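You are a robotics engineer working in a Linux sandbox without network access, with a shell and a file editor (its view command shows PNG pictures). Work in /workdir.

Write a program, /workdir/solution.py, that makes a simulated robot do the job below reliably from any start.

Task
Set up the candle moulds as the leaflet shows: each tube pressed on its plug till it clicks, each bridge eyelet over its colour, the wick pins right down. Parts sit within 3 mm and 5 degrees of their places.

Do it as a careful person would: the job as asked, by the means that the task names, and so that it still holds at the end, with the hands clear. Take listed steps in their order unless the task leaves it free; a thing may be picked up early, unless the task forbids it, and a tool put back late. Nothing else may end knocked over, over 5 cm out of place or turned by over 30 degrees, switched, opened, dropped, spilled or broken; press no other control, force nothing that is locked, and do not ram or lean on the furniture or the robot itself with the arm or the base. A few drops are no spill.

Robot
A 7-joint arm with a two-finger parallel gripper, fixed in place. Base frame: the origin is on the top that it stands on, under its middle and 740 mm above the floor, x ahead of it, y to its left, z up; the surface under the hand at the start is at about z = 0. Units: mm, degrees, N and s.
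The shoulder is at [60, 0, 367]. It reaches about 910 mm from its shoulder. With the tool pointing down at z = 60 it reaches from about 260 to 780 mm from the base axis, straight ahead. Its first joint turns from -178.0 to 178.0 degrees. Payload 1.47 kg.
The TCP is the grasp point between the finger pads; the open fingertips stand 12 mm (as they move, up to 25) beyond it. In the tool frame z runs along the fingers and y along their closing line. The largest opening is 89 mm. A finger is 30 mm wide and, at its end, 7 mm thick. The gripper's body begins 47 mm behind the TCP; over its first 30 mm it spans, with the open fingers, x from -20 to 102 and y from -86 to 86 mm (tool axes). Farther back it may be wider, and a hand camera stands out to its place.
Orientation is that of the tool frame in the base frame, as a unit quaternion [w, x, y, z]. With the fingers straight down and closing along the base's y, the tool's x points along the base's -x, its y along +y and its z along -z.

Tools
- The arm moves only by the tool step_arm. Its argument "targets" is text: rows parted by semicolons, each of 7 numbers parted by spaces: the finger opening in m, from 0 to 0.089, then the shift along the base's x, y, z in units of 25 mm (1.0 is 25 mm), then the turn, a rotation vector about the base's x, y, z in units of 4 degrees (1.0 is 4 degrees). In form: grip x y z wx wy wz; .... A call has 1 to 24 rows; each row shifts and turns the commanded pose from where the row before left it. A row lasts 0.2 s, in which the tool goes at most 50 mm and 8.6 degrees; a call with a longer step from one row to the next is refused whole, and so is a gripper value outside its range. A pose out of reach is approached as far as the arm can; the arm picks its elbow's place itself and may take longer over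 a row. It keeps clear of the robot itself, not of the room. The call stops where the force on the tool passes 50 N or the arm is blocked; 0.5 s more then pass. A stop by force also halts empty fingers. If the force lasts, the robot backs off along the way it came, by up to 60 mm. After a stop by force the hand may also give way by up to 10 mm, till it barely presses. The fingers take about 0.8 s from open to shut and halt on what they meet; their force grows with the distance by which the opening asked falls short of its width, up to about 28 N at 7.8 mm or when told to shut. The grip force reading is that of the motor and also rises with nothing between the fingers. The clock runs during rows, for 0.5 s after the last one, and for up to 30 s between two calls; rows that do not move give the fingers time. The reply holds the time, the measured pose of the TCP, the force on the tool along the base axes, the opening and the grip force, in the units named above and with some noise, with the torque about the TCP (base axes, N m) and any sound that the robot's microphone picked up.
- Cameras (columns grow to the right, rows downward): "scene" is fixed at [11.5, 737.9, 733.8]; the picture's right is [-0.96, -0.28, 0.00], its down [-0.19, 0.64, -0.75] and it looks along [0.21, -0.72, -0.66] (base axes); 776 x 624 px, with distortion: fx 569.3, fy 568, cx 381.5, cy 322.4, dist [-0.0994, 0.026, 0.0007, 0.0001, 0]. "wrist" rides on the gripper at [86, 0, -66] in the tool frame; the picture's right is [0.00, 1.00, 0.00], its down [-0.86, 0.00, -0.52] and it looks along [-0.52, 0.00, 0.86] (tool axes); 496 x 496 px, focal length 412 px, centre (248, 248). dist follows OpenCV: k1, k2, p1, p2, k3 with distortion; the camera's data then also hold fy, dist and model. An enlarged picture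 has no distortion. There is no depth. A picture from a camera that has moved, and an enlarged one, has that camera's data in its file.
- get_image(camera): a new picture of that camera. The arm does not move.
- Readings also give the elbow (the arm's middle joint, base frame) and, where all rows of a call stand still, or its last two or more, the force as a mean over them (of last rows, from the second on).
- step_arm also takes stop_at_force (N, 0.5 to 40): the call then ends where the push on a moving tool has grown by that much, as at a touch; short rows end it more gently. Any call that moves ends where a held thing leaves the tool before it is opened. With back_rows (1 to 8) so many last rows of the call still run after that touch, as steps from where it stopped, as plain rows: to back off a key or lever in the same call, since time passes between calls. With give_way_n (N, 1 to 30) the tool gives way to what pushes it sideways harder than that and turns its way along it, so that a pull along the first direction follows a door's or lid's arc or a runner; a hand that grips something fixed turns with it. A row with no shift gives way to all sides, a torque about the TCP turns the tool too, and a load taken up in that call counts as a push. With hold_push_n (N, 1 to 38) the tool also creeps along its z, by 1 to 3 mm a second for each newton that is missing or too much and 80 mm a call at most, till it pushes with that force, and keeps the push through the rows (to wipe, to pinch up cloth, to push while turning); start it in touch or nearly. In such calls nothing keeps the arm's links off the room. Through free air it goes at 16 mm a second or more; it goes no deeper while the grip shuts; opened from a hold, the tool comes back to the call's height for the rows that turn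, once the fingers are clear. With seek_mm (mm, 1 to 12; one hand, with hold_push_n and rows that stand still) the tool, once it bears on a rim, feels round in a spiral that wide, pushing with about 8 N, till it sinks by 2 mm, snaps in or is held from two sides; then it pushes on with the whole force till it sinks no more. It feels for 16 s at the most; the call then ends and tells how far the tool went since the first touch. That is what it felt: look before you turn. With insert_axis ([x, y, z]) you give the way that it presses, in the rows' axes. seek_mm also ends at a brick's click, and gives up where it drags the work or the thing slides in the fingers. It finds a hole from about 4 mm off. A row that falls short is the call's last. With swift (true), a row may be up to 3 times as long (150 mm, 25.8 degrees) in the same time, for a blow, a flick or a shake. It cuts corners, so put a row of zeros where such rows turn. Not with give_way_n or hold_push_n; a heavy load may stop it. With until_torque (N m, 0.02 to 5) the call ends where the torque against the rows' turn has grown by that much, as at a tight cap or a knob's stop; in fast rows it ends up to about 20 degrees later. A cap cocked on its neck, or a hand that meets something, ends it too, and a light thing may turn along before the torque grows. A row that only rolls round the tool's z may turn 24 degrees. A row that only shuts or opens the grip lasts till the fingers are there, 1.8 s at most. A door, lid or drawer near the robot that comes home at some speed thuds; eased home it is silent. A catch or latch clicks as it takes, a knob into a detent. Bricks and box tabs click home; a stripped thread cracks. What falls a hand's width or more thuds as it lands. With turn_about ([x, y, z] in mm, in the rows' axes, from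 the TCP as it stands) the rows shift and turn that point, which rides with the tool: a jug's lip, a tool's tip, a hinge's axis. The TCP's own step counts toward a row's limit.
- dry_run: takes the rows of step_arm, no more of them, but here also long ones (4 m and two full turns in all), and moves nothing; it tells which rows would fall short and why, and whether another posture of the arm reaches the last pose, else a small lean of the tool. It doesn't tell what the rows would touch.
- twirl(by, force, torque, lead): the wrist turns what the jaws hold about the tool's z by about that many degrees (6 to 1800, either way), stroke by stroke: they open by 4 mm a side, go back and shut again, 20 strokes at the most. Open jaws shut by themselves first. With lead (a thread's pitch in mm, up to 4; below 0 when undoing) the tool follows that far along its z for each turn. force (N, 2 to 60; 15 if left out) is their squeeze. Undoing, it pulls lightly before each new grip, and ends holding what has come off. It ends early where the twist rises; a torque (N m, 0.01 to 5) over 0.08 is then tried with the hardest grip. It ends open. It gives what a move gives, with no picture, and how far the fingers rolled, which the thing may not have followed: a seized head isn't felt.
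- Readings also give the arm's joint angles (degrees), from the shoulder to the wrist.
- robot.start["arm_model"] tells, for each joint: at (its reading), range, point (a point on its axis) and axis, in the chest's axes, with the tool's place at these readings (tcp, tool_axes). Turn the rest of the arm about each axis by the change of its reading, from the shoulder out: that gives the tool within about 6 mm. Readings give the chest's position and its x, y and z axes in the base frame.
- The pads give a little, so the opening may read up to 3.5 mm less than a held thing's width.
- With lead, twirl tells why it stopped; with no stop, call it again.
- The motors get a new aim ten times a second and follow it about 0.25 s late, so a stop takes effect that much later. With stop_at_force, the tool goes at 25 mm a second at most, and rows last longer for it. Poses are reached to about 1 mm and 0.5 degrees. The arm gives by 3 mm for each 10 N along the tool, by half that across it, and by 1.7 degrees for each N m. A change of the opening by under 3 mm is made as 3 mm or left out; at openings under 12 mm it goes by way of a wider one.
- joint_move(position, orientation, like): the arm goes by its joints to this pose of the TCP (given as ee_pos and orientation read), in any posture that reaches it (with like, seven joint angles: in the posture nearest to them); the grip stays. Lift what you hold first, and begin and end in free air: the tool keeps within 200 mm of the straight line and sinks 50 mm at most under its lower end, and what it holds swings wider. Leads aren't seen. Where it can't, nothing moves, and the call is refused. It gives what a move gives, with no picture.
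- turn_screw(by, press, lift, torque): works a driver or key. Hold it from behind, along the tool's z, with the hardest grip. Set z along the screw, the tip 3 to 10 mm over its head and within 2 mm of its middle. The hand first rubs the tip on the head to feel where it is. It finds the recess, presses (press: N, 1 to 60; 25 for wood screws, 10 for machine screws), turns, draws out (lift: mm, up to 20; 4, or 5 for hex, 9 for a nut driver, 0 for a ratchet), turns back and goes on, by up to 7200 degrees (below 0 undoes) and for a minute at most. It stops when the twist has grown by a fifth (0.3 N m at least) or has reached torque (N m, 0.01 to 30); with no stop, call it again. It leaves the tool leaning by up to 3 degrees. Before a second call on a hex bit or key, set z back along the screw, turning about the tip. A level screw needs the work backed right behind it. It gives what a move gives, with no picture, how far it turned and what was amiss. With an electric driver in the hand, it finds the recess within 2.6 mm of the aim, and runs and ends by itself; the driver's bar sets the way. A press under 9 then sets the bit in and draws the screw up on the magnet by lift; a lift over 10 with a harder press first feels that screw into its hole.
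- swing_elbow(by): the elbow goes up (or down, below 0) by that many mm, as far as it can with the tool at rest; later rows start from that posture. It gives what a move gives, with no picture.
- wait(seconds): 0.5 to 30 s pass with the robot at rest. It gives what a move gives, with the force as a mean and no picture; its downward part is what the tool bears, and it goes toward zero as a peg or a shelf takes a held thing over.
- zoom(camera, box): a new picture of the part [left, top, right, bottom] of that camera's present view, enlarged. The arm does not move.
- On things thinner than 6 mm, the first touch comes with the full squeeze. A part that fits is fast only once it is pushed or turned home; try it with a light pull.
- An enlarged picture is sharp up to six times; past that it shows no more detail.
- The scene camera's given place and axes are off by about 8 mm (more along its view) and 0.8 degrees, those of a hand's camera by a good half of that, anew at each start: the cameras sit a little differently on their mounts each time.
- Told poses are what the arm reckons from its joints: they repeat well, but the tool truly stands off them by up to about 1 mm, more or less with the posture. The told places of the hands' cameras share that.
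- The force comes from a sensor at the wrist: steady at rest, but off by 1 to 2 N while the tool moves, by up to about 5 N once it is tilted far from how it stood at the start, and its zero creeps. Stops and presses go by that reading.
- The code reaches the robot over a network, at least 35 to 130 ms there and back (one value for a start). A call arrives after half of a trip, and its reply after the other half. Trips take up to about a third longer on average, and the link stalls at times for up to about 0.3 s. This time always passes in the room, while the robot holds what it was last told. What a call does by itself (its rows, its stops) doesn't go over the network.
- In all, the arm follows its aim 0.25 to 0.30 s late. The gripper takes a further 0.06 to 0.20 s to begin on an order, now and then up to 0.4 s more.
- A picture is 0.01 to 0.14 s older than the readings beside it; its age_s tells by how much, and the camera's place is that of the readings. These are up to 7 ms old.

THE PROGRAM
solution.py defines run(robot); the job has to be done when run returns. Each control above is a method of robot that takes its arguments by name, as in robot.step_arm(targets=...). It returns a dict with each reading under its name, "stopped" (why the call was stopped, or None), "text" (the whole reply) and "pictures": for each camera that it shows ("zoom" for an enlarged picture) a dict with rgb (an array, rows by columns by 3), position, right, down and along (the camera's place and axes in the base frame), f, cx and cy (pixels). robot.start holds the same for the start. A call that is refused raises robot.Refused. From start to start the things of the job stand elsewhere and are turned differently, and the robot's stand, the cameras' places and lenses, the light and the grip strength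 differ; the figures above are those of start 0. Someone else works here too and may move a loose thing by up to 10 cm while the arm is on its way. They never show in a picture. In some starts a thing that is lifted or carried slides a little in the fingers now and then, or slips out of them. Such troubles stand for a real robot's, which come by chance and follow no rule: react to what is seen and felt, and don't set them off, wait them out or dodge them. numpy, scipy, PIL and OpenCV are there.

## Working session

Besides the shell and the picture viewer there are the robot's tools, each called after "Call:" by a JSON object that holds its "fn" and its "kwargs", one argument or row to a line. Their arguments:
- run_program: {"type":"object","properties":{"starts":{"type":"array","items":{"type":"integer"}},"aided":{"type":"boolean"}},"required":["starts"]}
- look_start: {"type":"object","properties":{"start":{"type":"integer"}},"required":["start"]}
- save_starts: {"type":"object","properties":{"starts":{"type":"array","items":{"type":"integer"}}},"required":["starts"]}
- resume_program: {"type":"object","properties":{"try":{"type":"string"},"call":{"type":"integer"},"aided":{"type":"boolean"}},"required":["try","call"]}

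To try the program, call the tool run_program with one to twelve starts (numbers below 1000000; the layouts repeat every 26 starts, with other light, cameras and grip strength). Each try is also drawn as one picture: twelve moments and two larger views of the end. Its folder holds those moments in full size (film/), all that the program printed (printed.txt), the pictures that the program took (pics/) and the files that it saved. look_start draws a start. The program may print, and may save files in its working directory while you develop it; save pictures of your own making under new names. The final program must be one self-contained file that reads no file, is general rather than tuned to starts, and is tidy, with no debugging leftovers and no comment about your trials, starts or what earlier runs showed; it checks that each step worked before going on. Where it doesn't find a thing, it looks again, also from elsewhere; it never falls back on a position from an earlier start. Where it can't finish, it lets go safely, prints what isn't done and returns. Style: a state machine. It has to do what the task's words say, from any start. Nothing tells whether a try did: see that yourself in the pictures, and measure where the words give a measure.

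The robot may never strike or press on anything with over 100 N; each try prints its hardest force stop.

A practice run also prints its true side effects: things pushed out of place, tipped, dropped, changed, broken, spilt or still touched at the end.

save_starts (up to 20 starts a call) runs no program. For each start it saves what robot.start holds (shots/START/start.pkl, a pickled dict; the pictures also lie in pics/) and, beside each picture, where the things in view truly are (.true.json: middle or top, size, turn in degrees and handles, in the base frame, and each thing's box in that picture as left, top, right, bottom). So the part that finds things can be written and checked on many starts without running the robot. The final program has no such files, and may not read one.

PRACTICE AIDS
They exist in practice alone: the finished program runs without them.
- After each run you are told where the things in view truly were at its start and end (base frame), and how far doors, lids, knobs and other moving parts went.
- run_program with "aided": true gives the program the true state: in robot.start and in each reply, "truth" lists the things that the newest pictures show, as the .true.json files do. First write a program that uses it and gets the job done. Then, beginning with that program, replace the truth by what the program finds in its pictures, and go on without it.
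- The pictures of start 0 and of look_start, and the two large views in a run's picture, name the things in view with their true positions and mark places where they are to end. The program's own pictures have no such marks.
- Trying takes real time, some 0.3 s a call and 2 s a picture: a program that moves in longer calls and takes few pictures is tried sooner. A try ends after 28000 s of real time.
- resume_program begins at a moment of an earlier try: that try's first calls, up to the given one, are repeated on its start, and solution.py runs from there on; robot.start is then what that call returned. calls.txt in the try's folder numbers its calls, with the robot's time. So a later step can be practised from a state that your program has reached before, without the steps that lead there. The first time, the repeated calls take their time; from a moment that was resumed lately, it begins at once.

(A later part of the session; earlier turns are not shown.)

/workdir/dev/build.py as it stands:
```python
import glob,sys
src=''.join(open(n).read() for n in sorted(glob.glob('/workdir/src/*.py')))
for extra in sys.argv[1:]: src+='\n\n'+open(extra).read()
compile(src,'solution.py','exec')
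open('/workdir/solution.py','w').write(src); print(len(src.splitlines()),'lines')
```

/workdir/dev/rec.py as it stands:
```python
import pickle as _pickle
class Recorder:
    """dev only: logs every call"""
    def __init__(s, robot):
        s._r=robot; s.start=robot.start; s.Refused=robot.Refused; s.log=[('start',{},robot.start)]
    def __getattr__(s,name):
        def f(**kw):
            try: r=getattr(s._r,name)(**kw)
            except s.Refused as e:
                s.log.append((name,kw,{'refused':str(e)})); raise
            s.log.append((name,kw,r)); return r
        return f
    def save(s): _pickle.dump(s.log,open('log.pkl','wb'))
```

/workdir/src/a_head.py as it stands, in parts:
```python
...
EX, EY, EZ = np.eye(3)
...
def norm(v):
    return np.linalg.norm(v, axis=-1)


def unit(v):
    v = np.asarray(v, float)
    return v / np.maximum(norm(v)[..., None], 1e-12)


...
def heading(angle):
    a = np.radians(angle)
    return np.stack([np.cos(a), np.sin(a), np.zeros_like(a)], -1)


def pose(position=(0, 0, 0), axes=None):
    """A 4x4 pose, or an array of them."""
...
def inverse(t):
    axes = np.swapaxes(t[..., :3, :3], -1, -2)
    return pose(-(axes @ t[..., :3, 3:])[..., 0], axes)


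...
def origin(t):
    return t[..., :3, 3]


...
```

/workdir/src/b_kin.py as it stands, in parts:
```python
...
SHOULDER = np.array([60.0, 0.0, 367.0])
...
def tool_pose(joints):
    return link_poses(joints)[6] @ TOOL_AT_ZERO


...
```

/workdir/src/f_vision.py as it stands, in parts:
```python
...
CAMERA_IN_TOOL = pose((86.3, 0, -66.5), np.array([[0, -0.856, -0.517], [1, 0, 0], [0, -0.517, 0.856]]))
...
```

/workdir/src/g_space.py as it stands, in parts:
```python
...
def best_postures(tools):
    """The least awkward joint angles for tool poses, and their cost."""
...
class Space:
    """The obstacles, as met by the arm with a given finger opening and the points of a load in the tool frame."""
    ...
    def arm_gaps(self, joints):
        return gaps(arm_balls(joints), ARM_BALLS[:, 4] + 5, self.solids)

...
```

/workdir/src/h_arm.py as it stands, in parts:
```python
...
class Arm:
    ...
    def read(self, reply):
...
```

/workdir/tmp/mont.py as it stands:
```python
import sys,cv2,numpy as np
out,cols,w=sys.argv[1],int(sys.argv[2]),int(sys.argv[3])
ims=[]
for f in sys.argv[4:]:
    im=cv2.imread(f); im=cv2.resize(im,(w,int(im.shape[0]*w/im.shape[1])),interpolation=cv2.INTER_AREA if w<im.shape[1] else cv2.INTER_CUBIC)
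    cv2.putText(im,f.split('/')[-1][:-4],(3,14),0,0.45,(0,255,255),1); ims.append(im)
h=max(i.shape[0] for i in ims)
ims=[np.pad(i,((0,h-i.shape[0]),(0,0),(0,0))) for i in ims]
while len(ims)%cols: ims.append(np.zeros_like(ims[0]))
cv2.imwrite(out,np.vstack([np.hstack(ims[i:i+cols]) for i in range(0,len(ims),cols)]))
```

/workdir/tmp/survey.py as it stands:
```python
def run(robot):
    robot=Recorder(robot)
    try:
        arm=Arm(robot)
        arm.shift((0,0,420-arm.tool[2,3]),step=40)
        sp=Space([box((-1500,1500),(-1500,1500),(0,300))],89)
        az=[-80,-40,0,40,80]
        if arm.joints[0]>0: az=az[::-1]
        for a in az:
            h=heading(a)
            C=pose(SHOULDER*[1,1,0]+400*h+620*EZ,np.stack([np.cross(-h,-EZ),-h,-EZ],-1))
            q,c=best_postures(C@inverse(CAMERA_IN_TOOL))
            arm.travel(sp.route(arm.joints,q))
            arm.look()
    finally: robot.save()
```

Call:
{"fn": "run_program", "kwargs": {
  "starts": [0,1,2,3,4,5,6,7,8,9,10,11],
  "aided": true
}}

```text
start 0: the program crashed; ended at 8 s after 8 calls; force stops 0; side effects: none; picture: runs/008_start0/film.png
truly, at the start (base frame, mm): candle mould stand middle [283.0, 79.0, 62.0], turned -73.0 degrees; red mould plug middle [119.0, 319.0, 16.0], turned -142.0 degrees; wick pin middle [225.0, -151.0, 63.0], turned -90.0 degrees; yellow mould plug middle [243.0, 290.0, 19.0], turned 171.0 degrees; wick pin middle [225.0, -211.0, 63.0], turned -90.0 degrees; teal mould plug middle [315.0, 305.0, 19.0], turned -90.0 degrees; wick pin middle [225.0, -271.0, 63.0], turned -90.0 degrees; pin bridge middle [155.0, -210.0, 21.0], turned -90.0 degrees; slim mould tube middle [179.0, 406.0, 24.0], turned -96.0 degrees; middle mould tube middle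 [240.0, 395.0, 43.0], turned -90.0 degrees; stout mould tube middle [306.0, 411.0, 32.0], turned -66.0 degrees; tube board middle [245.0, 350.0, 4.0], turned -90.0 degrees; purple towel middle [211.0, 621.0, 28.0], its own corners [[150.0, 677.0, 55.0], [118.0, 568.0, 33.0], [268.0, 558.0, 38.0], [302.0, 674.0, 8.0]], 18% lying open; green linen box middle [210.0, 620.0, 35.0], turned -90.0 degrees; leaflet middle [492.0, 106.0, 133.0], turned -94.0 degrees
truly, at the end (base frame, mm): candle mould stand middle [283.0, 79.0, 62.0], turned -73.0 degrees; red mould plug middle [119.0, 319.0, 16.0], turned -142.0 degrees; wick pin middle [225.0, -151.0, 63.0], turned -90.0 degrees; yellow mould plug middle [243.0, 290.0, 19.0], turned 171.0 degrees; wick pin middle [225.0, -211.0, 63.0], turned -90.0 degrees; teal mould plug middle [315.0, 305.0, 19.0], turned -90.0 degrees; wick pin middle [225.0, -271.0, 63.0], turned -90.0 degrees; pin bridge middle [155.0, -210.0, 21.0], turned -90.0 degrees; slim mould tube middle [179.0, 406.0, 24.0], turned -96.0 degrees; middle mould tube middle [240.0, 395.0, 43.0], turned -90.0 degrees; stout mould tube middle [306.0, 411.0, 32.0], turned -66.0 degrees
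Traceback (most recent call last):
  File "solution.py", line 747, in call
    return getattr(self.robot, name)(**arguments)
           ~~~~~~~~~~~~~~~~~~~~~~~~~^^^^^^^^^^^^^
  File "solution.py", line 823, in f
    try: r=getattr(s._r,name)(**kw)
           ~~~~~~~~~~~~~~~~~~^^^^^^
Refused: it found no way there; nothing moved

The above exception was the direct cause of the following exception:

Traceback (most recent call last):
  File "solution.py", line 843, in run
    arm.travel(sp.route(arm.joints,q))
    ~~~~~~~~~~^^^^^^^^^^^^^^^^^^^^^^^^
  File "solution.py", line 786, in travel
    self.read(self.call("joint_move", position=origin(target).tolist(), like=joints.tolist(),
              ~~~~~~~~~^^^^^^^^^^^^^^^^^^^^^^^^^^^^^^^^^^^^^^^^^^^^^^^^^^^^^^^^^^^^^^^^^^^^^^
  File "solution.py", line 749, in call
    raise Trouble(f"{name} was refused: {refusal}") from refusal
<run_path>.Trouble: joint_move was refused: it found no way there; nothing moved

start 1: the program crashed; ended at 4 s after 3 calls; force stops 0; side effects: none; picture: runs/008_start1/film.png
truly, at the start (base frame, mm): candle mould stand middle [321.0, -258.0, 62.0], turned -91.0 degrees; red mould plug middle [200.0, -8.0, 19.0], turned -147.0 degrees; wick pin middle [225.0, -500.0, 63.0], turned -78.0 degrees; yellow mould plug middle [271.0, -29.0, 19.0], turned 2.0 degrees; wick pin middle [238.0, -558.0, 63.0], turned -78.0 degrees; teal mould plug middle [365.0, -45.0, 19.0], turned -90.0 degrees; wick pin middle [250.0, -617.0, 63.0], turned -78.0 degrees; pin bridge middle [170.0, -572.0, 21.0], turned -78.0 degrees; slim mould tube middle [188.0, 53.0, 24.0], turned -53.0 degrees; middle mould tube middle [282.0, 46.0, 28.0], turned -121.0 degrees; stout mould tube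 middle [397.0, 40.0, 32.0], turned 179.0 degrees; leaflet middle [531.0, -236.0, 133.0], turned -92.0 degrees; tube board middle [295.0, 0.0, 4.0], turned -90.0 degrees
truly, at the end (base frame, mm): candle mould stand middle [321.0, -258.0, 62.0], turned -91.0 degrees; red mould plug middle [200.0, -8.0, 19.0], turned -147.0 degrees; wick pin middle [225.0, -500.0, 63.0], turned -78.0 degrees; yellow mould plug middle [271.0, -29.0, 19.0], turned 2.0 degrees; wick pin middle [238.0, -558.0, 63.0], turned -78.0 degrees; teal mould plug middle [365.0, -45.0, 19.0], turned -90.0 degrees; wick pin middle [250.0, -617.0, 63.0], turned -78.0 degrees; pin bridge middle [170.0, -572.0, 21.0], turned -78.0 degrees; slim mould tube middle [188.0, 53.0, 24.0], turned -53.0 degrees; middle mould tube middle [282.0, 46.0, 28.0], turned -121.0 degrees; stout mould tube middle [397.0, 40.0, 32.0], turned 179.0 degrees
Traceback (most recent call last):
  File "solution.py", line 747, in call
    return getattr(self.robot, name)(**arguments)
           ~~~~~~~~~~~~~~~~~~~~~~~~~^^^^^^^^^^^^^
  File "solution.py", line 823, in f
    try: r=getattr(s._r,name)(**kw)
           ~~~~~~~~~~~~~~~~~~^^^^^^
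Refused: it found no way there; nothing moved

The above exception was the direct cause of the following exception:

Traceback (most recent call last):
  File "solution.py", line 843, in run
    arm.travel(sp.route(arm.joints,q))
    ~~~~~~~~~~^^^^^^^^^^^^^^^^^^^^^^^^
  File "solution.py", line 786, in travel
    self.read(self.call("joint_move", position=origin(target).tolist(), like=joints.tolist(),
              ~~~~~~~~~^^^^^^^^^^^^^^^^^^^^^^^^^^^^^^^^^^^^^^^^^^^^^^^^^^^^^^^^^^^^^^^^^^^^^^
  File "solution.py", line 749, in call
    raise Trouble(f"{name} was refused: {refusal}") from refusal
<run_path>.Trouble: joint_move was refused: it found no way there; nothing moved

start 2: the program crashed; ended at 9 s after 9 calls; force stops 0; side effects: none; picture: runs/008_start2/film.png
truly, at the start (base frame, mm): candle mould stand middle [268.0, 87.0, 62.0], turned -109.0 degrees; red mould plug middle [145.0, 335.0, 19.0], turned -144.0 degrees; wick pin middle [225.0, -151.0, 63.0], turned -90.0 degrees; yellow mould plug middle [224.0, 313.0, 19.0], turned 74.0 degrees; wick pin middle [225.0, -211.0, 63.0], turned -90.0 degrees; teal mould plug middle [313.0, 311.0, 19.0], turned -87.0 degrees; wick pin middle [225.0, -271.0, 63.0], turned -90.0 degrees; slim mould tube middle [159.0, 393.0, 43.0], turned -87.0 degrees; middle mould tube middle [234.0, 397.0, 43.0], turned -87.0 degrees; stout mould tube middle [309.0, 401.0, 43.0], turned -87.0 degrees; leaflet middle [493.0, 142.0, 133.0], turned -90.0 degrees; tube board middle [241.0, 352.0, 4.0], turned -87.0 degrees
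truly, at the end (base frame, mm): candle mould stand middle [268.0, 87.0, 62.0], turned -109.0 degrees; red mould plug middle [145.0, 335.0, 19.0], turned -144.0 degrees; wick pin middle [225.0, -151.0, 63.0], turned -90.0 degrees; yellow mould plug middle [224.0, 313.0, 19.0], turned 74.0 degrees; wick pin middle [225.0, -211.0, 63.0], turned -90.0 degrees; teal mould plug middle [313.0, 311.0, 19.0], turned -87.0 degrees; wick pin middle [225.0, -271.0, 63.0], turned -90.0 degrees; pin bridge middle [155.0, -210.0, 21.0], turned -90.0 degrees; slim mould tube middle [159.0, 393.0, 43.0], turned -87.0 degrees; middle mould tube middle [234.0, 397.0, 43.0], turned -87.0 degrees; stout mould tube middle [309.0, 401.0, 43.0], turned -87.0 degrees
Traceback (most recent call last):
  File "solution.py", line 747, in call
    return getattr(self.robot, name)(**arguments)
           ~~~~~~~~~~~~~~~~~~~~~~~~~^^^^^^^^^^^^^
  File "solution.py", line 823, in f
    try: r=getattr(s._r,name)(**kw)
           ~~~~~~~~~~~~~~~~~~^^^^^^
Refused: it found no way there; nothing moved

The above exception was the direct cause of the following exception:

Traceback (most recent call last):
  File "solution.py", line 843, in run
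    arm.travel(sp.route(arm.joints,q))
    ~~~~~~~~~~^^^^^^^^^^^^^^^^^^^^^^^^
  File "solution.py", line 786, in travel
    self.read(self.call("joint_move", position=origin(target).tolist(), like=joints.tolist(),
              ~~~~~~~~~^^^^^^^^^^^^^^^^^^^^^^^^^^^^^^^^^^^^^^^^^^^^^^^^^^^^^^^^^^^^^^^^^^^^^^
  File "solution.py", line 749, in call
    raise Trouble(f"{name} was refused: {refusal}") from refusal
<run_path>.Trouble: joint_move was refused: it found no way there; nothing moved

start 3: the program crashed; ended at 4 s after 3 calls; force stops 0; side effects: none; picture: runs/008_start3/film.png
truly, at the start (base frame, mm): candle mould stand middle [463.0, 18.0, 62.0], turned -135.0 degrees; red mould plug middle [591.0, 226.0, 19.0], turned -178.0 degrees; wick pin middle [252.0, -110.0, 63.0], turned -139.0 degrees; yellow mould plug middle [605.0, 121.0, 19.0], turned 62.0 degrees; wick pin middle [207.0, -149.0, 63.0], turned -139.0 degrees; teal mould plug middle [677.0, 89.0, 18.0], turned -32.0 degrees; wick pin middle [161.0, -188.0, 63.0], turned -139.0 degrees; pin bridge middle [162.0, -96.0, 21.0], turned -139.0 degrees; slim mould tube middle [571.0, 294.0, 24.0], turned -58.0 degrees; middle mould tube middle [661.0, 251.0, 43.0], turned -135.0 degrees; stout mould tube middle [714.0, 198.0, 43.0], turned -135.0 degrees; leaflet middle [633.0, -152.0, 133.0], turned -135.0 degrees; pin board middle [185.0, -122.0, 27.0], turned -139.0 degrees
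truly, at the end (base frame, mm): candle mould stand middle [463.0, 18.0, 62.0], turned -135.0 degrees; red mould plug middle [591.0, 226.0, 19.0], turned -178.0 degrees; wick pin middle [252.0, -110.0, 63.0], turned -139.0 degrees; yellow mould plug middle [605.0, 121.0, 19.0], turned 62.0 degrees; wick pin middle [207.0, -149.0, 63.0], turned -139.0 degrees; teal mould plug middle [677.0, 89.0, 18.0], turned -32.0 degrees; wick pin middle [161.0, -188.0, 63.0], turned -139.0 degrees; pin bridge middle [162.0, -96.0, 21.0], turned -139.0 degrees; slim mould tube middle [571.0, 294.0, 24.0], turned -58.0 degrees; middle mould tube middle [661.0, 251.0, 43.0], turned -135.0 degrees; stout mould tube middle [714.0, 198.0, 43.0], turned -135.0 degrees
Traceback (most recent call last):
  File "solution.py", line 747, in call
    return getattr(self.robot, name)(**arguments)
           ~~~~~~~~~~~~~~~~~~~~~~~~~^^^^^^^^^^^^^
  File "solution.py", line 823, in f
    try: r=getattr(s._r,name)(**kw)
           ~~~~~~~~~~~~~~~~~~^^^^^^
Refused: it found no way there; nothing moved

The above exception was the direct cause of the following exception:

Traceback (most recent call last):
  File "solution.py", line 843, in run
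    arm.travel(sp.route(arm.joints,q))
    ~~~~~~~~~~^^^^^^^^^^^^^^^^^^^^^^^^
  File "solution.py", line 786, in travel
    self.read(self.call("joint_move", position=origin(target).tolist(), like=joints.tolist(),
              ~~~~~~~~~^^^^^^^^^^^^^^^^^^^^^^^^^^^^^^^^^^^^^^^^^^^^^^^^^^^^^^^^^^^^^^^^^^^^^^
  File "solution.py", line 749, in call
    raise Trouble(f"{name} was refused: {refusal}") from refusal
<run_path>.Trouble: joint_move was refused: it found no way there; nothing moved

start 4: the program crashed; ended at 2 s after 2 calls; force stops 0; side effects: none; picture: runs/008_start4/film.png
truly, at the start (base frame, mm): candle mould stand middle [480.0, 97.0, 62.0], turned -51.0 degrees; red mould plug middle [549.0, 252.0, 19.0], turned -137.0 degrees; wick pin middle [264.0, -124.0, 63.0], turned -135.0 degrees; yellow mould plug middle [601.0, 197.0, 19.0], turned -137.0 degrees; wick pin middle [222.0, -166.0, 63.0], turned -135.0 degrees; teal mould plug middle [654.0, 121.0, 19.0], turned -31.0 degrees; wick pin middle [179.0, -209.0, 63.0], turned -135.0 degrees; pin bridge middle [173.0, -117.0, 21.0], turned -135.0 degrees; slim mould tube middle [590.0, 323.0, 24.0], turned -81.0 degrees; middle mould tube middle [650.0, 258.0, 28.0], turned 179.0 degrees; stout mould tube middle [717.0, 204.0, 43.0], turned -137.0 degrees; leaflet middle [638.0, -133.0, 133.0], turned -132.0 degrees; pin board middle [198.0, -141.0, 27.0], turned -135.0 degrees
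truly, at the end (base frame, mm): candle mould stand middle [480.0, 97.0, 62.0], turned -51.0 degrees; red mould plug middle [549.0, 252.0, 19.0], turned -137.0 degrees; wick pin middle [264.0, -124.0, 63.0], turned -135.0 degrees; yellow mould plug middle [601.0, 197.0, 19.0], turned -137.0 degrees; wick pin middle [222.0, -166.0, 63.0], turned -135.0 degrees; teal mould plug middle [654.0, 121.0, 19.0], turned -31.0 degrees; wick pin middle [179.0, -209.0, 63.0], turned -135.0 degrees; pin bridge middle [173.0, -117.0, 21.0], turned -135.0 degrees; slim mould tube middle [590.0, 323.0, 24.0], turned -81.0 degrees; middle mould tube middle [650.0, 258.0, 28.0], turned 179.0 degrees; stout mould tube middle [717.0, 204.0, 43.0], turned -137.0 degrees; leaflet middle [638.0, -133.0, 133.0], turned -132.0 degrees
Traceback (most recent call last):
  File "solution.py", line 747, in call
    return getattr(self.robot, name)(**arguments)
           ~~~~~~~~~~~~~~~~~~~~~~~~~^^^^^^^^^^^^^
  File "solution.py", line 823, in f
    try: r=getattr(s._r,name)(**kw)
           ~~~~~~~~~~~~~~~~~~^^^^^^
Refused: it found no way there; nothing moved

The above exception was the direct cause of the following exception:

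Traceback (most recent call last):
  File "solution.py", line 843, in run
    arm.travel(sp.route(arm.joints,q))
    ~~~~~~~~~~^^^^^^^^^^^^^^^^^^^^^^^^
  File "solution.py", line 786, in travel
    self.read(self.call("joint_move", position=origin(target).tolist(), like=joints.tolist(),
              ~~~~~~~~~^^^^^^^^^^^^^^^^^^^^^^^^^^^^^^^^^^^^^^^^^^^^^^^^^^^^^^^^^^^^^^^^^^^^^^
  File "solution.py", line 749, in call
    raise Trouble(f"{name} was refused: {refusal}") from refusal
<run_path>.Trouble: joint_move was refused: it found no way there; nothing moved

start 5: the program crashed; ended at 2 s after 2 calls; force stops 0; side effects: none; picture: runs/008_start5/film.png
truly, at the start (base frame, mm): candle mould stand middle [281.0, 0.0, 62.0], turned -74.0 degrees; wick pin middle [183.0, -246.0, 63.0], turned -83.0 degrees; yellow mould plug middle [240.0, 205.0, 19.0], turned -90.0 degrees; wick pin middle [190.0, -306.0, 63.0], turned -83.0 degrees; teal mould plug middle [315.0, 205.0, 19.0], turned -90.0 degrees; wick pin middle [198.0, -366.0, 63.0], turned -83.0 degrees; pin bridge middle [121.0, -314.0, 21.0], turned -83.0 degrees; middle mould tube middle [224.0, 289.0, 28.0], turned -172.0 degrees; stout mould tube middle [355.0, 289.0, 32.0], turned 43.0 degrees; pin board middle [156.0, -309.0, 27.0], turned -83.0 degrees; teal t-shirt middle [390.0, -513.0, 30.0], its own corners (two of the hem, then the upper outer ends) [[336.0, -529.0, 1.0], [349.0, -467.0, 1.0], [372.0, -417.0, 1.0], [435.0, -531.0, 1.0]], the middle of its top edge [378.0, -462.0, 33.0], 21% lying open
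truly, at the end (base frame, mm): candle mould stand middle [281.0, 0.0, 62.0], turned -74.0 degrees; wick pin middle [183.0, -246.0, 63.0], turned -83.0 degrees; yellow mould plug middle [240.0, 205.0, 19.0], turned -90.0 degrees; wick pin middle [190.0, -306.0, 63.0], turned -83.0 degrees; teal mould plug middle [315.0, 205.0, 19.0], turned -90.0 degrees; wick pin middle [198.0, -366.0, 63.0], turned -83.0 degrees; pin bridge middle [121.0, -314.0, 21.0], turned -83.0 degrees; middle mould tube middle [224.0, 289.0, 28.0], turned -172.0 degrees; stout mould tube middle [355.0, 289.0, 32.0], turned 43.0 degrees; pin board middle [156.0, -309.0, 27.0], turned -83.0 degrees
Traceback (most recent call last):
  File "solution.py", line 747, in call
    return getattr(self.robot, name)(**arguments)
           ~~~~~~~~~~~~~~~~~~~~~~~~~^^^^^^^^^^^^^
  File "solution.py", line 823, in f
    try: r=getattr(s._r,name)(**kw)
           ~~~~~~~~~~~~~~~~~~^^^^^^
Refused: it found no way there; nothing moved

The above exception was the direct cause of the following exception:

Traceback (most recent call last):
  File "solution.py", line 843, in run
    arm.travel(sp.route(arm.joints,q))
    ~~~~~~~~~~^^^^^^^^^^^^^^^^^^^^^^^^
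  File "solution.py", line 786, in travel
    self.read(self.call("joint_move", position=origin(target).tolist(), like=joints.tolist(),
              ~~~~~~~~~^^^^^^^^^^^^^^^^^^^^^^^^^^^^^^^^^^^^^^^^^^^^^^^^^^^^^^^^^^^^^^^^^^^^^^
  File "solution.py", line 749, in call
    raise Trouble(f"{name} was refused: {refusal}") from refusal
<run_path>.Trouble: joint_move was refused: it found no way there; nothing moved

start 6: the program crashed; ended at 8 s after 8 calls; force stops 0; side effects: none; picture: runs/008_start6/film.png
truly, at the start (base frame, mm): candle mould stand middle [272.0, 93.0, 62.0], turned -81.0 degrees; red mould plug middle [136.0, 312.0, 19.0], turned -11.0 degrees; wick pin middle [207.0, -148.0, 63.0], turned -86.0 degrees; yellow mould plug middle [228.0, 284.0, 19.0], turned 79.0 degrees; wick pin middle [211.0, -208.0, 63.0], turned -86.0 degrees; teal mould plug middle [315.0, 305.0, 19.0], turned -90.0 degrees; wick pin middle [215.0, -268.0, 63.0], turned -86.0 degrees; slim mould tube middle [165.0, 395.0, 43.0], turned -90.0 degrees; middle mould tube middle [221.0, 372.0, 28.0], turned -86.0 degrees; stout mould tube middle [315.0, 395.0, 43.0], turned -90.0 degrees; leaflet middle [491.0, 70.0, 133.0], turned -91.0 degrees
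truly, at the end (base frame, mm): candle mould stand middle [272.0, 93.0, 62.0], turned -81.0 degrees; red mould plug middle [136.0, 312.0, 19.0], turned -11.0 degrees; wick pin middle [207.0, -148.0, 63.0], turned -86.0 degrees; yellow mould plug middle [228.0, 284.0, 19.0], turned 79.0 degrees; wick pin middle [211.0, -208.0, 63.0], turned -86.0 degrees; teal mould plug middle [315.0, 305.0, 19.0], turned -90.0 degrees; wick pin middle [215.0, -268.0, 63.0], turned -86.0 degrees; pin bridge middle [142.0, -211.0, 21.0], turned -86.0 degrees; slim mould tube middle [165.0, 395.0, 43.0], turned -90.0 degrees; middle mould tube middle [221.0, 372.0, 28.0], turned -86.0 degrees; stout mould tube middle [315.0, 395.0, 43.0], turned -90.0 degrees; leaflet middle [491.0, 70.0, 133.0], turned -91.0 degrees
Traceback (most recent call last):
  File "solution.py", line 747, in call
    return getattr(self.robot, name)(**arguments)
           ~~~~~~~~~~~~~~~~~~~~~~~~~^^^^^^^^^^^^^
  File "solution.py", line 823, in f
    try: r=getattr(s._r,name)(**kw)
           ~~~~~~~~~~~~~~~~~~^^^^^^
Refused: it found no way there; nothing moved

The above exception was the direct cause of the following exception:

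Traceback (most recent call last):
  File "solution.py", line 843, in run
    arm.travel(sp.route(arm.joints,q))
    ~~~~~~~~~~^^^^^^^^^^^^^^^^^^^^^^^^
  File "solution.py", line 786, in travel
    self.read(self.call("joint_move", position=origin(target).tolist(), like=joints.tolist(),
              ~~~~~~~~~^^^^^^^^^^^^^^^^^^^^^^^^^^^^^^^^^^^^^^^^^^^^^^^^^^^^^^^^^^^^^^^^^^^^^^
  File "solution.py", line 749, in call
    raise Trouble(f"{name} was refused: {refusal}") from refusal
<run_path>.Trouble: joint_move was refused: it found no way there; nothing moved

start 7: the program crashed; ended at 9 s after 9 calls; force stops 0; side effects: none; picture: runs/008_start7/film.png
truly, at the start (base frame, mm): candle mould stand middle [306.0, 162.0, 62.0], turned -180.0 degrees; red mould plug middle [223.0, 336.0, 19.0], turned -87.0 degrees; wick pin middle [275.0, -96.0, 63.0], turned -94.0 degrees; yellow mould plug middle [298.0, 341.0, 19.0], turned -87.0 degrees; wick pin middle [271.0, -156.0, 63.0], turned -94.0 degrees; teal mould plug middle [406.0, 350.0, 19.0], turned 170.0 degrees; wick pin middle [267.0, -216.0, 63.0], turned -94.0 degrees; pin bridge middle [202.0, -151.0, 21.0], turned -94.0 degrees; slim mould tube middle [194.0, 440.0, 24.0], turned -58.0 degrees; middle mould tube middle [289.0, 401.0, 28.0], turned -67.0 degrees; stout mould tube middle [368.0, 435.0, 43.0], turned -87.0 degrees; tube board middle [301.0, 386.0, 4.0], turned -87.0 degrees; leaflet middle [553.0, 160.0, 133.0], turned -89.0 degrees
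truly, at the end (base frame, mm): candle mould stand middle [306.0, 162.0, 62.0], turned -180.0 degrees; red mould plug middle [223.0, 336.0, 19.0], turned -87.0 degrees; wick pin middle [275.0, -96.0, 63.0], turned -94.0 degrees; yellow mould plug middle [298.0, 341.0, 19.0], turned -87.0 degrees; wick pin middle [271.0, -156.0, 63.0], turned -94.0 degrees; teal mould plug middle [406.0, 350.0, 19.0], turned 170.0 degrees; wick pin middle [267.0, -216.0, 63.0], turned -94.0 degrees; pin bridge middle [202.0, -151.0, 21.0], turned -94.0 degrees; slim mould tube middle [194.0, 440.0, 24.0], turned -58.0 degrees; middle mould tube middle [289.0, 401.0, 28.0], turned -67.0 degrees; stout mould tube middle [368.0, 435.0, 43.0], turned -87.0 degrees
Traceback (most recent call last):
  File "solution.py", line 747, in call
    return getattr(self.robot, name)(**arguments)
           ~~~~~~~~~~~~~~~~~~~~~~~~~^^^^^^^^^^^^^
  File "solution.py", line 823, in f
    try: r=getattr(s._r,name)(**kw)
           ~~~~~~~~~~~~~~~~~~^^^^^^
Refused: it found no way there; nothing moved

The above exception was the direct cause of the following exception:

Traceback (most recent call last):
  File "solution.py", line 843, in run
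    arm.travel(sp.route(arm.joints,q))
    ~~~~~~~~~~^^^^^^^^^^^^^^^^^^^^^^^^
  File "solution.py", line 786, in travel
    self.read(self.call("joint_move", position=origin(target).tolist(), like=joints.tolist(),
              ~~~~~~~~~^^^^^^^^^^^^^^^^^^^^^^^^^^^^^^^^^^^^^^^^^^^^^^^^^^^^^^^^^^^^^^^^^^^^^^
  File "solution.py", line 749, in call
    raise Trouble(f"{name} was refused: {refusal}") from refusal
<run_path>.Trouble: joint_move was refused: it found no way there; nothing moved

start 8: the program crashed; ended at 2 s after 2 calls; force stops 0; side effects: none; picture: runs/008_start8/film.png
truly, at the start (base frame, mm): candle mould stand middle [296.0, 86.0, 62.0], turned 15.0 degrees; red mould plug middle [221.0, 292.0, 19.0], turned 83.0 degrees; wick pin middle [246.0, -201.0, 63.0], turned -87.0 degrees; yellow mould plug middle [290.0, 255.0, 19.0], turned -90.0 degrees; wick pin middle [249.0, -261.0, 63.0], turned -87.0 degrees; teal mould plug middle [365.0, 255.0, 19.0], turned -90.0 degrees; wick pin middle [253.0, -321.0, 63.0], turned -87.0 degrees; pin bridge middle [180.0, -264.0, 21.0], turned -87.0 degrees; slim mould tube middle [183.0, 347.0, 24.0], turned -79.0 degrees; middle mould tube middle [290.0, 345.0, 43.0], turned -90.0 degrees; stout mould tube middle [365.0, 345.0, 43.0], turned -90.0 degrees; leaflet middle [555.0, 40.0, 133.0], turned -90.0 degrees; pin board middle [215.0, -262.0, 27.0], turned -87.0 degrees
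truly, at the end (base frame, mm): candle mould stand middle [296.0, 86.0, 62.0], turned 15.0 degrees; red mould plug middle [221.0, 292.0, 19.0], turned 83.0 degrees; wick pin middle [246.0, -201.0, 63.0], turned -87.0 degrees; yellow mould plug middle [290.0, 255.0, 19.0], turned -90.0 degrees; wick pin middle [249.0, -261.0, 63.0], turned -87.0 degrees; teal mould plug middle [365.0, 255.0, 19.0], turned -90.0 degrees; wick pin middle [253.0, -321.0, 63.0], turned -87.0 degrees; pin bridge middle [180.0, -264.0, 21.0], turned -87.0 degrees; slim mould tube middle [183.0, 347.0, 24.0], turned -79.0 degrees; middle mould tube middle [290.0, 345.0, 43.0], turned -90.0 degrees; stout mould tube middle [365.0, 345.0, 43.0], turned -90.0 degrees; leaflet middle [555.0, 40.0, 133.0], turned -90.0 degrees
Traceback (most recent call last):
  File "solution.py", line 747, in call
    return getattr(self.robot, name)(**arguments)
           ~~~~~~~~~~~~~~~~~~~~~~~~~^^^^^^^^^^^^^
  File "solution.py", line 823, in f
    try: r=getattr(s._r,name)(**kw)
           ~~~~~~~~~~~~~~~~~~^^^^^^
Refused: it found no way there; nothing moved

The above exception was the direct cause of the following exception:

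Traceback (most recent call last):
  File "solution.py", line 843, in run
    arm.travel(sp.route(arm.joints,q))
    ~~~~~~~~~~^^^^^^^^^^^^^^^^^^^^^^^^
  File "solution.py", line 786, in travel
    self.read(self.call("joint_move", position=origin(target).tolist(), like=joints.tolist(),
              ~~~~~~~~~^^^^^^^^^^^^^^^^^^^^^^^^^^^^^^^^^^^^^^^^^^^^^^^^^^^^^^^^^^^^^^^^^^^^^^
  File "solution.py", line 749, in call
    raise Trouble(f"{name} was refused: {refusal}") from refusal
<run_path>.Trouble: joint_move was refused: it found no way there; nothing moved

start 9: the program crashed; ended at 8 s after 8 calls; force stops 0; side effects: none; picture: runs/008_start9/film.png
truly, at the start (base frame, mm): candle mould stand middle [288.0, -107.0, 62.0], turned -138.0 degrees; red mould plug middle [329.0, 143.0, 19.0], turned -79.0 degrees; wick pin middle [87.0, -230.0, 63.0], turned -135.0 degrees; yellow mould plug middle [422.0, 73.0, 19.0], turned -120.0 degrees; wick pin middle [45.0, -272.0, 63.0], turned -135.0 degrees; teal mould plug middle [480.0, 35.0, 19.0], turned -134.0 degrees; wick pin middle [3.0, -315.0, 63.0], turned -135.0 degrees; slim mould tube middle [402.0, 198.0, 24.0], turned -114.0 degrees; middle mould tube middle [458.0, 136.0, 28.0], turned 175.0 degrees; stout mould tube middle [556.0, 70.0, 32.0], turned -148.0 degrees; tube board middle [460.0, 116.0, 4.0], turned -134.0 degrees; purple towel middle [624.0, 325.0, 28.0], its own corners [[621.0, 408.0, 55.0], [520.0, 354.0, 33.0], [620.0, 240.0, 38.0], [726.0, 298.0, 8.0]], 18% lying open; green linen box middle [622.0, 325.0, 35.0], turned -135.0 degrees
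truly, at the end (base frame, mm): candle mould stand middle [288.0, -107.0, 62.0], turned -138.0 degrees; red mould plug middle [329.0, 143.0, 19.0], turned -79.0 degrees; wick pin middle [87.0, -230.0, 63.0], turned -135.0 degrees; yellow mould plug middle [422.0, 73.0, 19.0], turned -120.0 degrees; wick pin middle [45.0, -272.0, 63.0], turned -135.0 degrees; teal mould plug middle [480.0, 35.0, 19.0], turned -134.0 degrees; wick pin middle [3.0, -315.0, 63.0], turned -135.0 degrees; slim mould tube middle [402.0, 198.0, 24.0], turned -114.0 degrees; middle mould tube middle [458.0, 136.0, 28.0], turned 175.0 degrees; stout mould tube middle [556.0, 70.0, 32.0], turned -148.0 degrees
Traceback (most recent call last):
  File "solution.py", line 747, in call
    return getattr(self.robot, name)(**arguments)
           ~~~~~~~~~~~~~~~~~~~~~~~~~^^^^^^^^^^^^^
  File "solution.py", line 823, in f
    try: r=getattr(s._r,name)(**kw)
           ~~~~~~~~~~~~~~~~~~^^^^^^
Refused: it found no way there; nothing moved

The above exception was the direct cause of the following exception:

Traceback (most recent call last):
  File "solution.py", line 843, in run
    arm.travel(sp.route(arm.joints,q))
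    ~~~~~~~~~~^^^^^^^^^^^^^^^^^^^^^^^^
  File "solution.py", line 786, in travel
    self.read(self.call("joint_move", position=origin(target).tolist(), like=joints.tolist(),
              ~~~~~~~~~^^^^^^^^^^^^^^^^^^^^^^^^^^^^^^^^^^^^^^^^^^^^^^^^^^^^^^^^^^^^^^^^^^^^^^
  File "solution.py", line 749, in call
    raise Trouble(f"{name} was refused: {refusal}") from refusal
<run_path>.Trouble: joint_move was refused: it found no way there; nothing moved

start 10: the program crashed; ended at 9 s after 9 calls; force stops 0; side effects: none; picture: runs/008_start10/film.png
truly, at the start (base frame, mm): candle mould stand middle [302.0, 188.0, 62.0], turned 6.0 degrees; red mould plug middle [209.0, 386.0, 19.0], turned 84.0 degrees; wick pin middle [274.0, -101.0, 63.0], turned -90.0 degrees; yellow mould plug middle [290.0, 316.0, 19.0], turned 113.0 degrees; wick pin middle [275.0, -161.0, 63.0], turned -90.0 degrees; teal mould plug middle [365.0, 355.0, 19.0], turned -90.0 degrees; wick pin middle [275.0, -221.0, 63.0], turned -90.0 degrees; pin bridge middle [205.0, -160.0, 21.0], turned -90.0 degrees; slim mould tube middle [215.0, 445.0, 43.0], turned -90.0 degrees; middle mould tube middle [273.0, 431.0, 28.0], turned -7.0 degrees; stout mould tube middle [365.0, 445.0, 43.0], turned -90.0 degrees; leaflet middle [560.0, 132.0, 133.0], turned -90.0 degrees
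truly, at the end (base frame, mm): candle mould stand middle [302.0, 188.0, 62.0], turned 6.0 degrees; red mould plug middle [209.0, 386.0, 19.0], turned 84.0 degrees; wick pin middle [274.0, -101.0, 63.0], turned -90.0 degrees; yellow mould plug middle [290.0, 316.0, 19.0], turned 113.0 degrees; wick pin middle [275.0, -161.0, 63.0], turned -90.0 degrees; teal mould plug middle [365.0, 355.0, 19.0], turned -90.0 degrees; wick pin middle [275.0, -221.0, 63.0], turned -90.0 degrees; pin bridge middle [205.0, -160.0, 21.0], turned -90.0 degrees; slim mould tube middle [215.0, 445.0, 43.0], turned -90.0 degrees; middle mould tube middle [273.0, 431.0, 28.0], turned -7.0 degrees; stout mould tube middle [365.0, 445.0, 43.0], turned -90.0 degrees
Traceback (most recent call last):
  File "solution.py", line 747, in call
    return getattr(self.robot, name)(**arguments)
           ~~~~~~~~~~~~~~~~~~~~~~~~~^^^^^^^^^^^^^
  File "solution.py", line 823, in f
    try: r=getattr(s._r,name)(**kw)
           ~~~~~~~~~~~~~~~~~~^^^^^^
Refused: it found no way there; nothing moved

The above exception was the direct cause of the following exception:

Traceback (most recent call last):
  File "solution.py", line 843, in run
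    arm.travel(sp.route(arm.joints,q))
    ~~~~~~~~~~^^^^^^^^^^^^^^^^^^^^^^^^
  File "solution.py", line 786, in travel
    self.read(self.call("joint_move", position=origin(target).tolist(), like=joints.tolist(),
              ~~~~~~~~~^^^^^^^^^^^^^^^^^^^^^^^^^^^^^^^^^^^^^^^^^^^^^^^^^^^^^^^^^^^^^^^^^^^^^^
  File "solution.py", line 749, in call
    raise Trouble(f"{name} was refused: {refusal}") from refusal
<run_path>.Trouble: joint_move was refused: it found no way there; nothing moved

start 11: the program crashed; ended at 2 s after 2 calls; force stops 0; side effects: none; picture: runs/008_start11/film.png
truly, at the start (base frame, mm): candle mould stand middle [359.0, 11.0, 62.0], turned -61.0 degrees; red mould plug middle [421.0, 169.0, 19.0], turned -125.0 degrees; wick pin middle [123.0, -195.0, 63.0], turned -135.0 degrees; yellow mould plug middle [476.0, 155.0, 19.0], turned -131.0 degrees; wick pin middle [80.0, -237.0, 63.0], turned -135.0 degrees; teal mould plug middle [586.0, 73.0, 19.0], turned 13.0 degrees; wick pin middle [38.0, -279.0, 63.0], turned -135.0 degrees; pin bridge middle [32.0, -187.0, 21.0], turned -135.0 degrees; slim mould tube middle [456.0, 255.0, 24.0], turned -108.0 degrees; middle mould tube middle [534.0, 199.0, 43.0], turned -125.0 degrees; stout mould tube middle [626.0, 160.0, 32.0], turned -167.0 degrees; leaflet middle [491.0, -223.0, 133.0], turned -135.0 degrees; teal t-shirt middle [54.0, -497.0, 30.0], its own corners (two of the hem, then the upper outer ends) [[5.0, -471.0, 1.0], [58.0, -435.0, 1.0], [109.0, -417.0, 1.0], [73.0, -541.0, 1.0]], the middle of its top edge [82.0, -453.0, 33.0], 21% lying open; pin board middle [57.0, -212.0, 27.0], turned -135.0 degrees
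truly, at the end (base frame, mm): candle mould stand middle [359.0, 11.0, 62.0], turned -61.0 degrees; red mould plug middle [421.0, 169.0, 19.0], turned -125.0 degrees; wick pin middle [123.0, -195.0, 63.0], turned -135.0 degrees; yellow mould plug middle [476.0, 155.0, 19.0], turned -131.0 degrees; wick pin middle [80.0, -237.0, 63.0], turned -135.0 degrees; teal mould plug middle [586.0, 73.0, 19.0], turned 13.0 degrees; wick pin middle [38.0, -279.0, 63.0], turned -135.0 degrees; pin bridge middle [32.0, -187.0, 21.0], turned -135.0 degrees; slim mould tube middle [456.0, 255.0, 24.0], turned -108.0 degrees; middle mould tube middle [534.0, 199.0, 43.0], turned -125.0 degrees; stout mould tube middle [626.0, 160.0, 32.0], turned -167.0 degrees; leaflet middle [491.0, -223.0, 133.0], turned -135.0 degrees
Traceback (most recent call last):
  File "solution.py", line 747, in call
    return getattr(self.robot, name)(**arguments)
           ~~~~~~~~~~~~~~~~~~~~~~~~~^^^^^^^^^^^^^
  File "solution.py", line 823, in f
    try: r=getattr(s._r,name)(**kw)
           ~~~~~~~~~~~~~~~~~~^^^^^^
Refused: it found no way there; nothing moved

The above exception was the direct cause of the following exception:

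Traceback (most recent call last):
  File "solution.py", line 843, in run
    arm.travel(sp.route(arm.joints,q))
    ~~~~~~~~~~^^^^^^^^^^^^^^^^^^^^^^^^
  File "solution.py", line 786, in travel
    self.read(self.call("joint_move", position=origin(target).tolist(), like=joints.tolist(),
              ~~~~~~~~~^^^^^^^^^^^^^^^^^^^^^^^^^^^^^^^^^^^^^^^^^^^^^^^^^^^^^^^^^^^^^^^^^^^^^^
  File "solution.py", line 749, in call
    raise Trouble(f"{name} was refused: {refusal}") from refusal
<run_path>.Trouble: joint_move was refused: it found no way there; nothing moved
```

```bash
cd /workdir && cat > tmp/ref.py <<'E'
exec(open('/workdir/dev/dv.py').read())
for d in sorted(glob.glob('runs/008_*'))[:12]:
    L=pickle.load(open(d+'/log.pkl','rb')); q=None
    for n,kw,r in L:
        if n=='joint_move':
            a,b=np.array(q),np.array(kw['like']); P=origin(tool_pose(a+np.linspace(0,1,30)[:,None]*(b-a)))
            dev=norm(np.cross(P-P[0],unit(P[-1]-P[0]))).max(); sink=min(P[0,2],P[-1,2])-P[:,2].min()
            if 'refused' in r or d.endswith(('t0','t2')): print(d[-7:],'REF' if 'refused' in r else 'ok ',a.round(),b.round(),P[0].round(),P[-1].round(),round(dev),round(sink),r.get('joint angles',''))
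        q=r.get('joint angles',q)
E
python tmp/ref.py
```

```text
_start0 ok  [  54.  -15.    6.  117.    1.   78. -121.] [ 80. -46.   0. 135.   0.  60.   0.] [259. 352. 420.] [123. 355. 518.] 10 0 [78.0, -45.9, 1.2, 135.3, 1.7, 59.3, -1.5]
_start0 ok  [ 78. -46.   1. 135.   2.  59.  -2.] [ 40. -46.   0. 135.  -0.  60.   0.] [123. 356. 518.] [336. 232. 518.] 22 0 [40.4, -46.0, -0.4, 135.2, -0.1, 59.5, 0.2]
_start0 ok  [ 40. -46.  -0. 135.  -0.  60.   0.] [  0. -46.   0. 135.   0.  60.   0.] [336. 231. 519.] [421.   0. 518.] 22 0 [0.1, -45.9, -0.1, 135.2, -0.1, 59.5, -0.2]
_start0 REF [  0. -46.  -0. 135.  -0.  60.  -0.] [-40. -46.  -0. 135.   0.  60.   0.] [421.  -0. 519.] [ 336. -232.  518.] 22 0 
_start1 REF [-42. -22.  -9. 115.  -0.  72.  79.] [-80. -44.  -0. 127.  -0.  65.   0.] [ 324. -333.  500.] [ 123. -355.  558.] 15 0 
start10 REF [ -0. -46.   0. 135.   0.  60.   0.] [-40. -46.  -0. 135.   0.  60.   0.] [420.  -0. 518.] [ 336. -232.  518.] 22 0 
start11 REF [-47.  -4.  -1. 106.  -0.  78. 133.] [-80. -46.  -0. 135.  -0.  60.   0.] [ 370. -339.  421.] [ 123. -355.  518.] 24 0 
_start2 ok  [  32.    1.    8.  100.   -0.   78. -140.] [ 56. -22.   4. 118.  -0.  69. -70.] [431. 316. 420.] [270. 370. 486.] 10 0 [55.9, -22.2, 4.3, 117.5, 0.0, 69.1, -69.7]
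_start2 ok  [ 56. -22.   4. 118.   0.  69. -70.] [ 80. -46.   0. 135.   0.  60.   0.] [271. 370. 486.] [123. 355. 518.] 8 0 [78.1, -45.7, 1.4, 134.9, 1.2, 59.8, -0.9]
_start2 ok  [ 78. -46.   1. 135.   1.  60.  -1.] [ 40. -46.   0. 135.  -0.  60.   0.] [122. 355. 519.] [336. 232. 518.] 22 0 [40.3, -46.0, -0.2, 135.3, -0.4, 59.4, 0.3]
_start2 ok  [ 40. -46.  -0. 135.  -0.  59.   0.] [  0. -46.   0. 135.   0.  60.   0.] [336. 231. 519.] [421.   0. 518.] 22 0 [0.0, -45.9, -0.1, 135.3, 0.2, 59.4, -0.4]
_start2 REF [  0. -46.  -0. 135.   0.  59.  -0.] [-40. -46.  -0. 135.   0.  60.   0.] [421.  -0. 518.] [ 336. -232.  518.] 22 0 
_start3 REF [-54. -26.   1. 122.  -0.  69.  77.] [-80. -46.  -0. 135.  -0.  60.   0.] [ 305. -324.  478.] [ 123. -355.  518.] 12 0 
_start4 REF [-50. -15.  22. 116.   6.  78. 150.] [-80. -46.  -0. 135.  -0.  60.   0.] [ 430. -170.  420.] [ 123. -355.  518.] 48 0 
_start5 REF [-67. -21.   4. 123.   2.  78. 117.] [-80. -46.  -0. 135.  -0.  60.   0.] [ 237. -325.  420.] [ 123. -355.  518.] 9 0 
_start6 REF [  0. -46.  -0. 135.  -0.  60.   0.] [-40. -46.  -0. 135.   0.  60.   0.] [420.  -1. 518.] [ 336. -232.  518.] 21 0 
_start7 REF [ -0. -46.   0. 135.   0.  60.  -0.] [-40. -46.  -0. 135.   0.  60.   0.] [420.  -0. 518.] [ 336. -232.  518.] 22 0 
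_start8 REF [-45. -21.  21. 121.   8.  79. 153.] [-80. -46.  -0. 135.  -0.  60.   0.] [ 415. -130.  420.] [ 123. -355.  518.] 53 0 
_start9 REF [  0. -46.  -0. 135.   0.  60.   0.] [-40. -46.  -0. 135.   0.  60.   0.] [421.  -1. 519.] [ 336. -232.  518.] 22 0 
```

```bash
cd /workdir && python - <<'E'
exec(open('/workdir/dev/dv.py').read())
sp=Space([],89)
for r,z,aim in ((400,620,400),(470,600,400),(500,600,400),(520,620,400),(500,560,400),(480,660,400)):
    o=[]
    for a in (-110,-80,-60,-40,-20,0,40,80):
        h=heading(a); e=SHOULDER*[1,1,0]+r*h+z*EZ; zz=unit(SHOULDER*[1,1,0]+aim*h-e); x=np.cross(-h,-EZ)
        C=pose(e,np.stack([x,np.cross(zz,x),zz],-1))
        q,c=best_postures(C@inverse(CAMERA_IN_TOOL)); o.append(sp.arm_gaps(q)[3])
    print(r,z,q.round(),np.round(o))
E
```

```text
400 620 [ 80. -46.   0. 135.   0.  60.   0.] [ 57. -35. -34. -23.  26.  60.  60.  60.]
470 600 [ 80. -30.  -0. 124.   0.  61.   0.] [42. 17. 37. 45. 60. 60. 60. 60.]
500 600 [ 80. -23.  -0. 117.   0.  64.   0.] [47. 49. 60. 60. 60. 60. 60. 60.]
520 620 [ 80. -18.   0. 109.   0.  69.   0.] [57. 60. 60. 60. 60. 60. 60. 60.]
500 560 [ 80. -23.  -0. 124.  -0.  58.   0.] [47. 47. 60. 60. 60. 60. 60. 60.]
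480 660 [ 80. -25.  -0. 111.  -0.  70.   0.] [44. 37. 59. 60. 60. 60. 60. 60.]
```

```bash
cd /workdir && python - <<'E'
s=open('tmp/survey.py').read()
s=s.replace("C=pose(SHOULDER*[1,1,0]+400*h+620*EZ,np.stack([np.cross(-h,-EZ),-h,-EZ],-1))","e=SHOULDER*[1,1,0]+500*h+600*EZ; zz=unit(SHOULDER*[1,1,0]+430*h-e); x=np.cross(-h,-EZ); C=pose(e,np.stack([x,np.cross(zz,x),zz],-1))")
s=s.replace("    finally: robot.save()","    except Trouble as e: print(e)\n    finally: robot.save()")
open('tmp/survey.py','w').write(s)
E
python dev/build.py dev/rec.py tmp/survey.py; rm -rf runs/008_*
```

```text
846 lines
```

Call:
{"fn": "run_program", "kwargs": {
  "starts": [11],
  "aided": true
}}

```text
start 11: the program ran to its end; ended at 15 s after 11 calls; force stops 0; side effects: none; picture: runs/009_start11/film.png
truly, at the start (base frame, mm): candle mould stand middle [359.0, 11.0, 62.0], turned -61.0 degrees; red mould plug middle [421.0, 169.0, 19.0], turned -125.0 degrees; wick pin middle [123.0, -195.0, 63.0], turned -135.0 degrees; yellow mould plug middle [476.0, 155.0, 19.0], turned -131.0 degrees; wick pin middle [80.0, -237.0, 63.0], turned -135.0 degrees; teal mould plug middle [586.0, 73.0, 19.0], turned 13.0 degrees; wick pin middle [38.0, -279.0, 63.0], turned -135.0 degrees; pin bridge middle [32.0, -187.0, 21.0], turned -135.0 degrees; slim mould tube middle [456.0, 255.0, 24.0], turned -108.0 degrees; middle mould tube middle [534.0, 199.0, 43.0], turned -125.0 degrees; stout mould tube middle [626.0, 160.0, 32.0], turned -167.0 degrees; leaflet middle [491.0, -223.0, 133.0], turned -135.0 degrees; teal t-shirt middle [54.0, -497.0, 30.0], its own corners (two of the hem, then the upper outer ends) [[5.0, -471.0, 1.0], [58.0, -435.0, 1.0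], [109.0, -417.0, 1.0], [73.0, -541.0, 1.0]], the middle of its top edge [82.0, -453.0, 33.0], 21% lying open; pin board middle [57.0, -212.0, 27.0], turned -135.0 degrees
truly, at the end (base frame, mm): candle mould stand middle [359.0, 11.0, 62.0], turned -61.0 degrees; red mould plug middle [421.0, 169.0, 19.0], turned -125.0 degrees; wick pin middle [123.0, -195.0, 63.0], turned -135.0 degrees; yellow mould plug middle [476.0, 155.0, 19.0], turned -131.0 degrees; wick pin middle [80.0, -237.0, 63.0], turned -135.0 degrees; teal mould plug middle [586.0, 73.0, 19.0], turned 13.0 degrees; wick pin middle [38.0, -279.0, 63.0], turned -135.0 degrees; pin bridge middle [32.0, -187.0, 21.0], turned -135.0 degrees; slim mould tube middle [456.0, 255.0, 24.0], turned -108.0 degrees; middle mould tube middle [534.0, 199.0, 43.0], turned -125.0 degrees; stout mould tube middle [626.0, 160.0, 32.0], turned -167.0 degrees
```

```bash
cd /workdir && ls runs/009_start11/pics && python tmp/mont.py tmp/a.png 3 496 runs/009_start11/pics/*wrist.png
```

```text
000_scene.json
000_scene.png
000_wrist.json
000_wrist.png
004_wrist.json
004_wrist.png
006_wrist.json
006_wrist.png
009_wrist.json
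009_wrist.png
011_wrist.json
011_wrist.png
013_wrist.json
013_wrist.png
```

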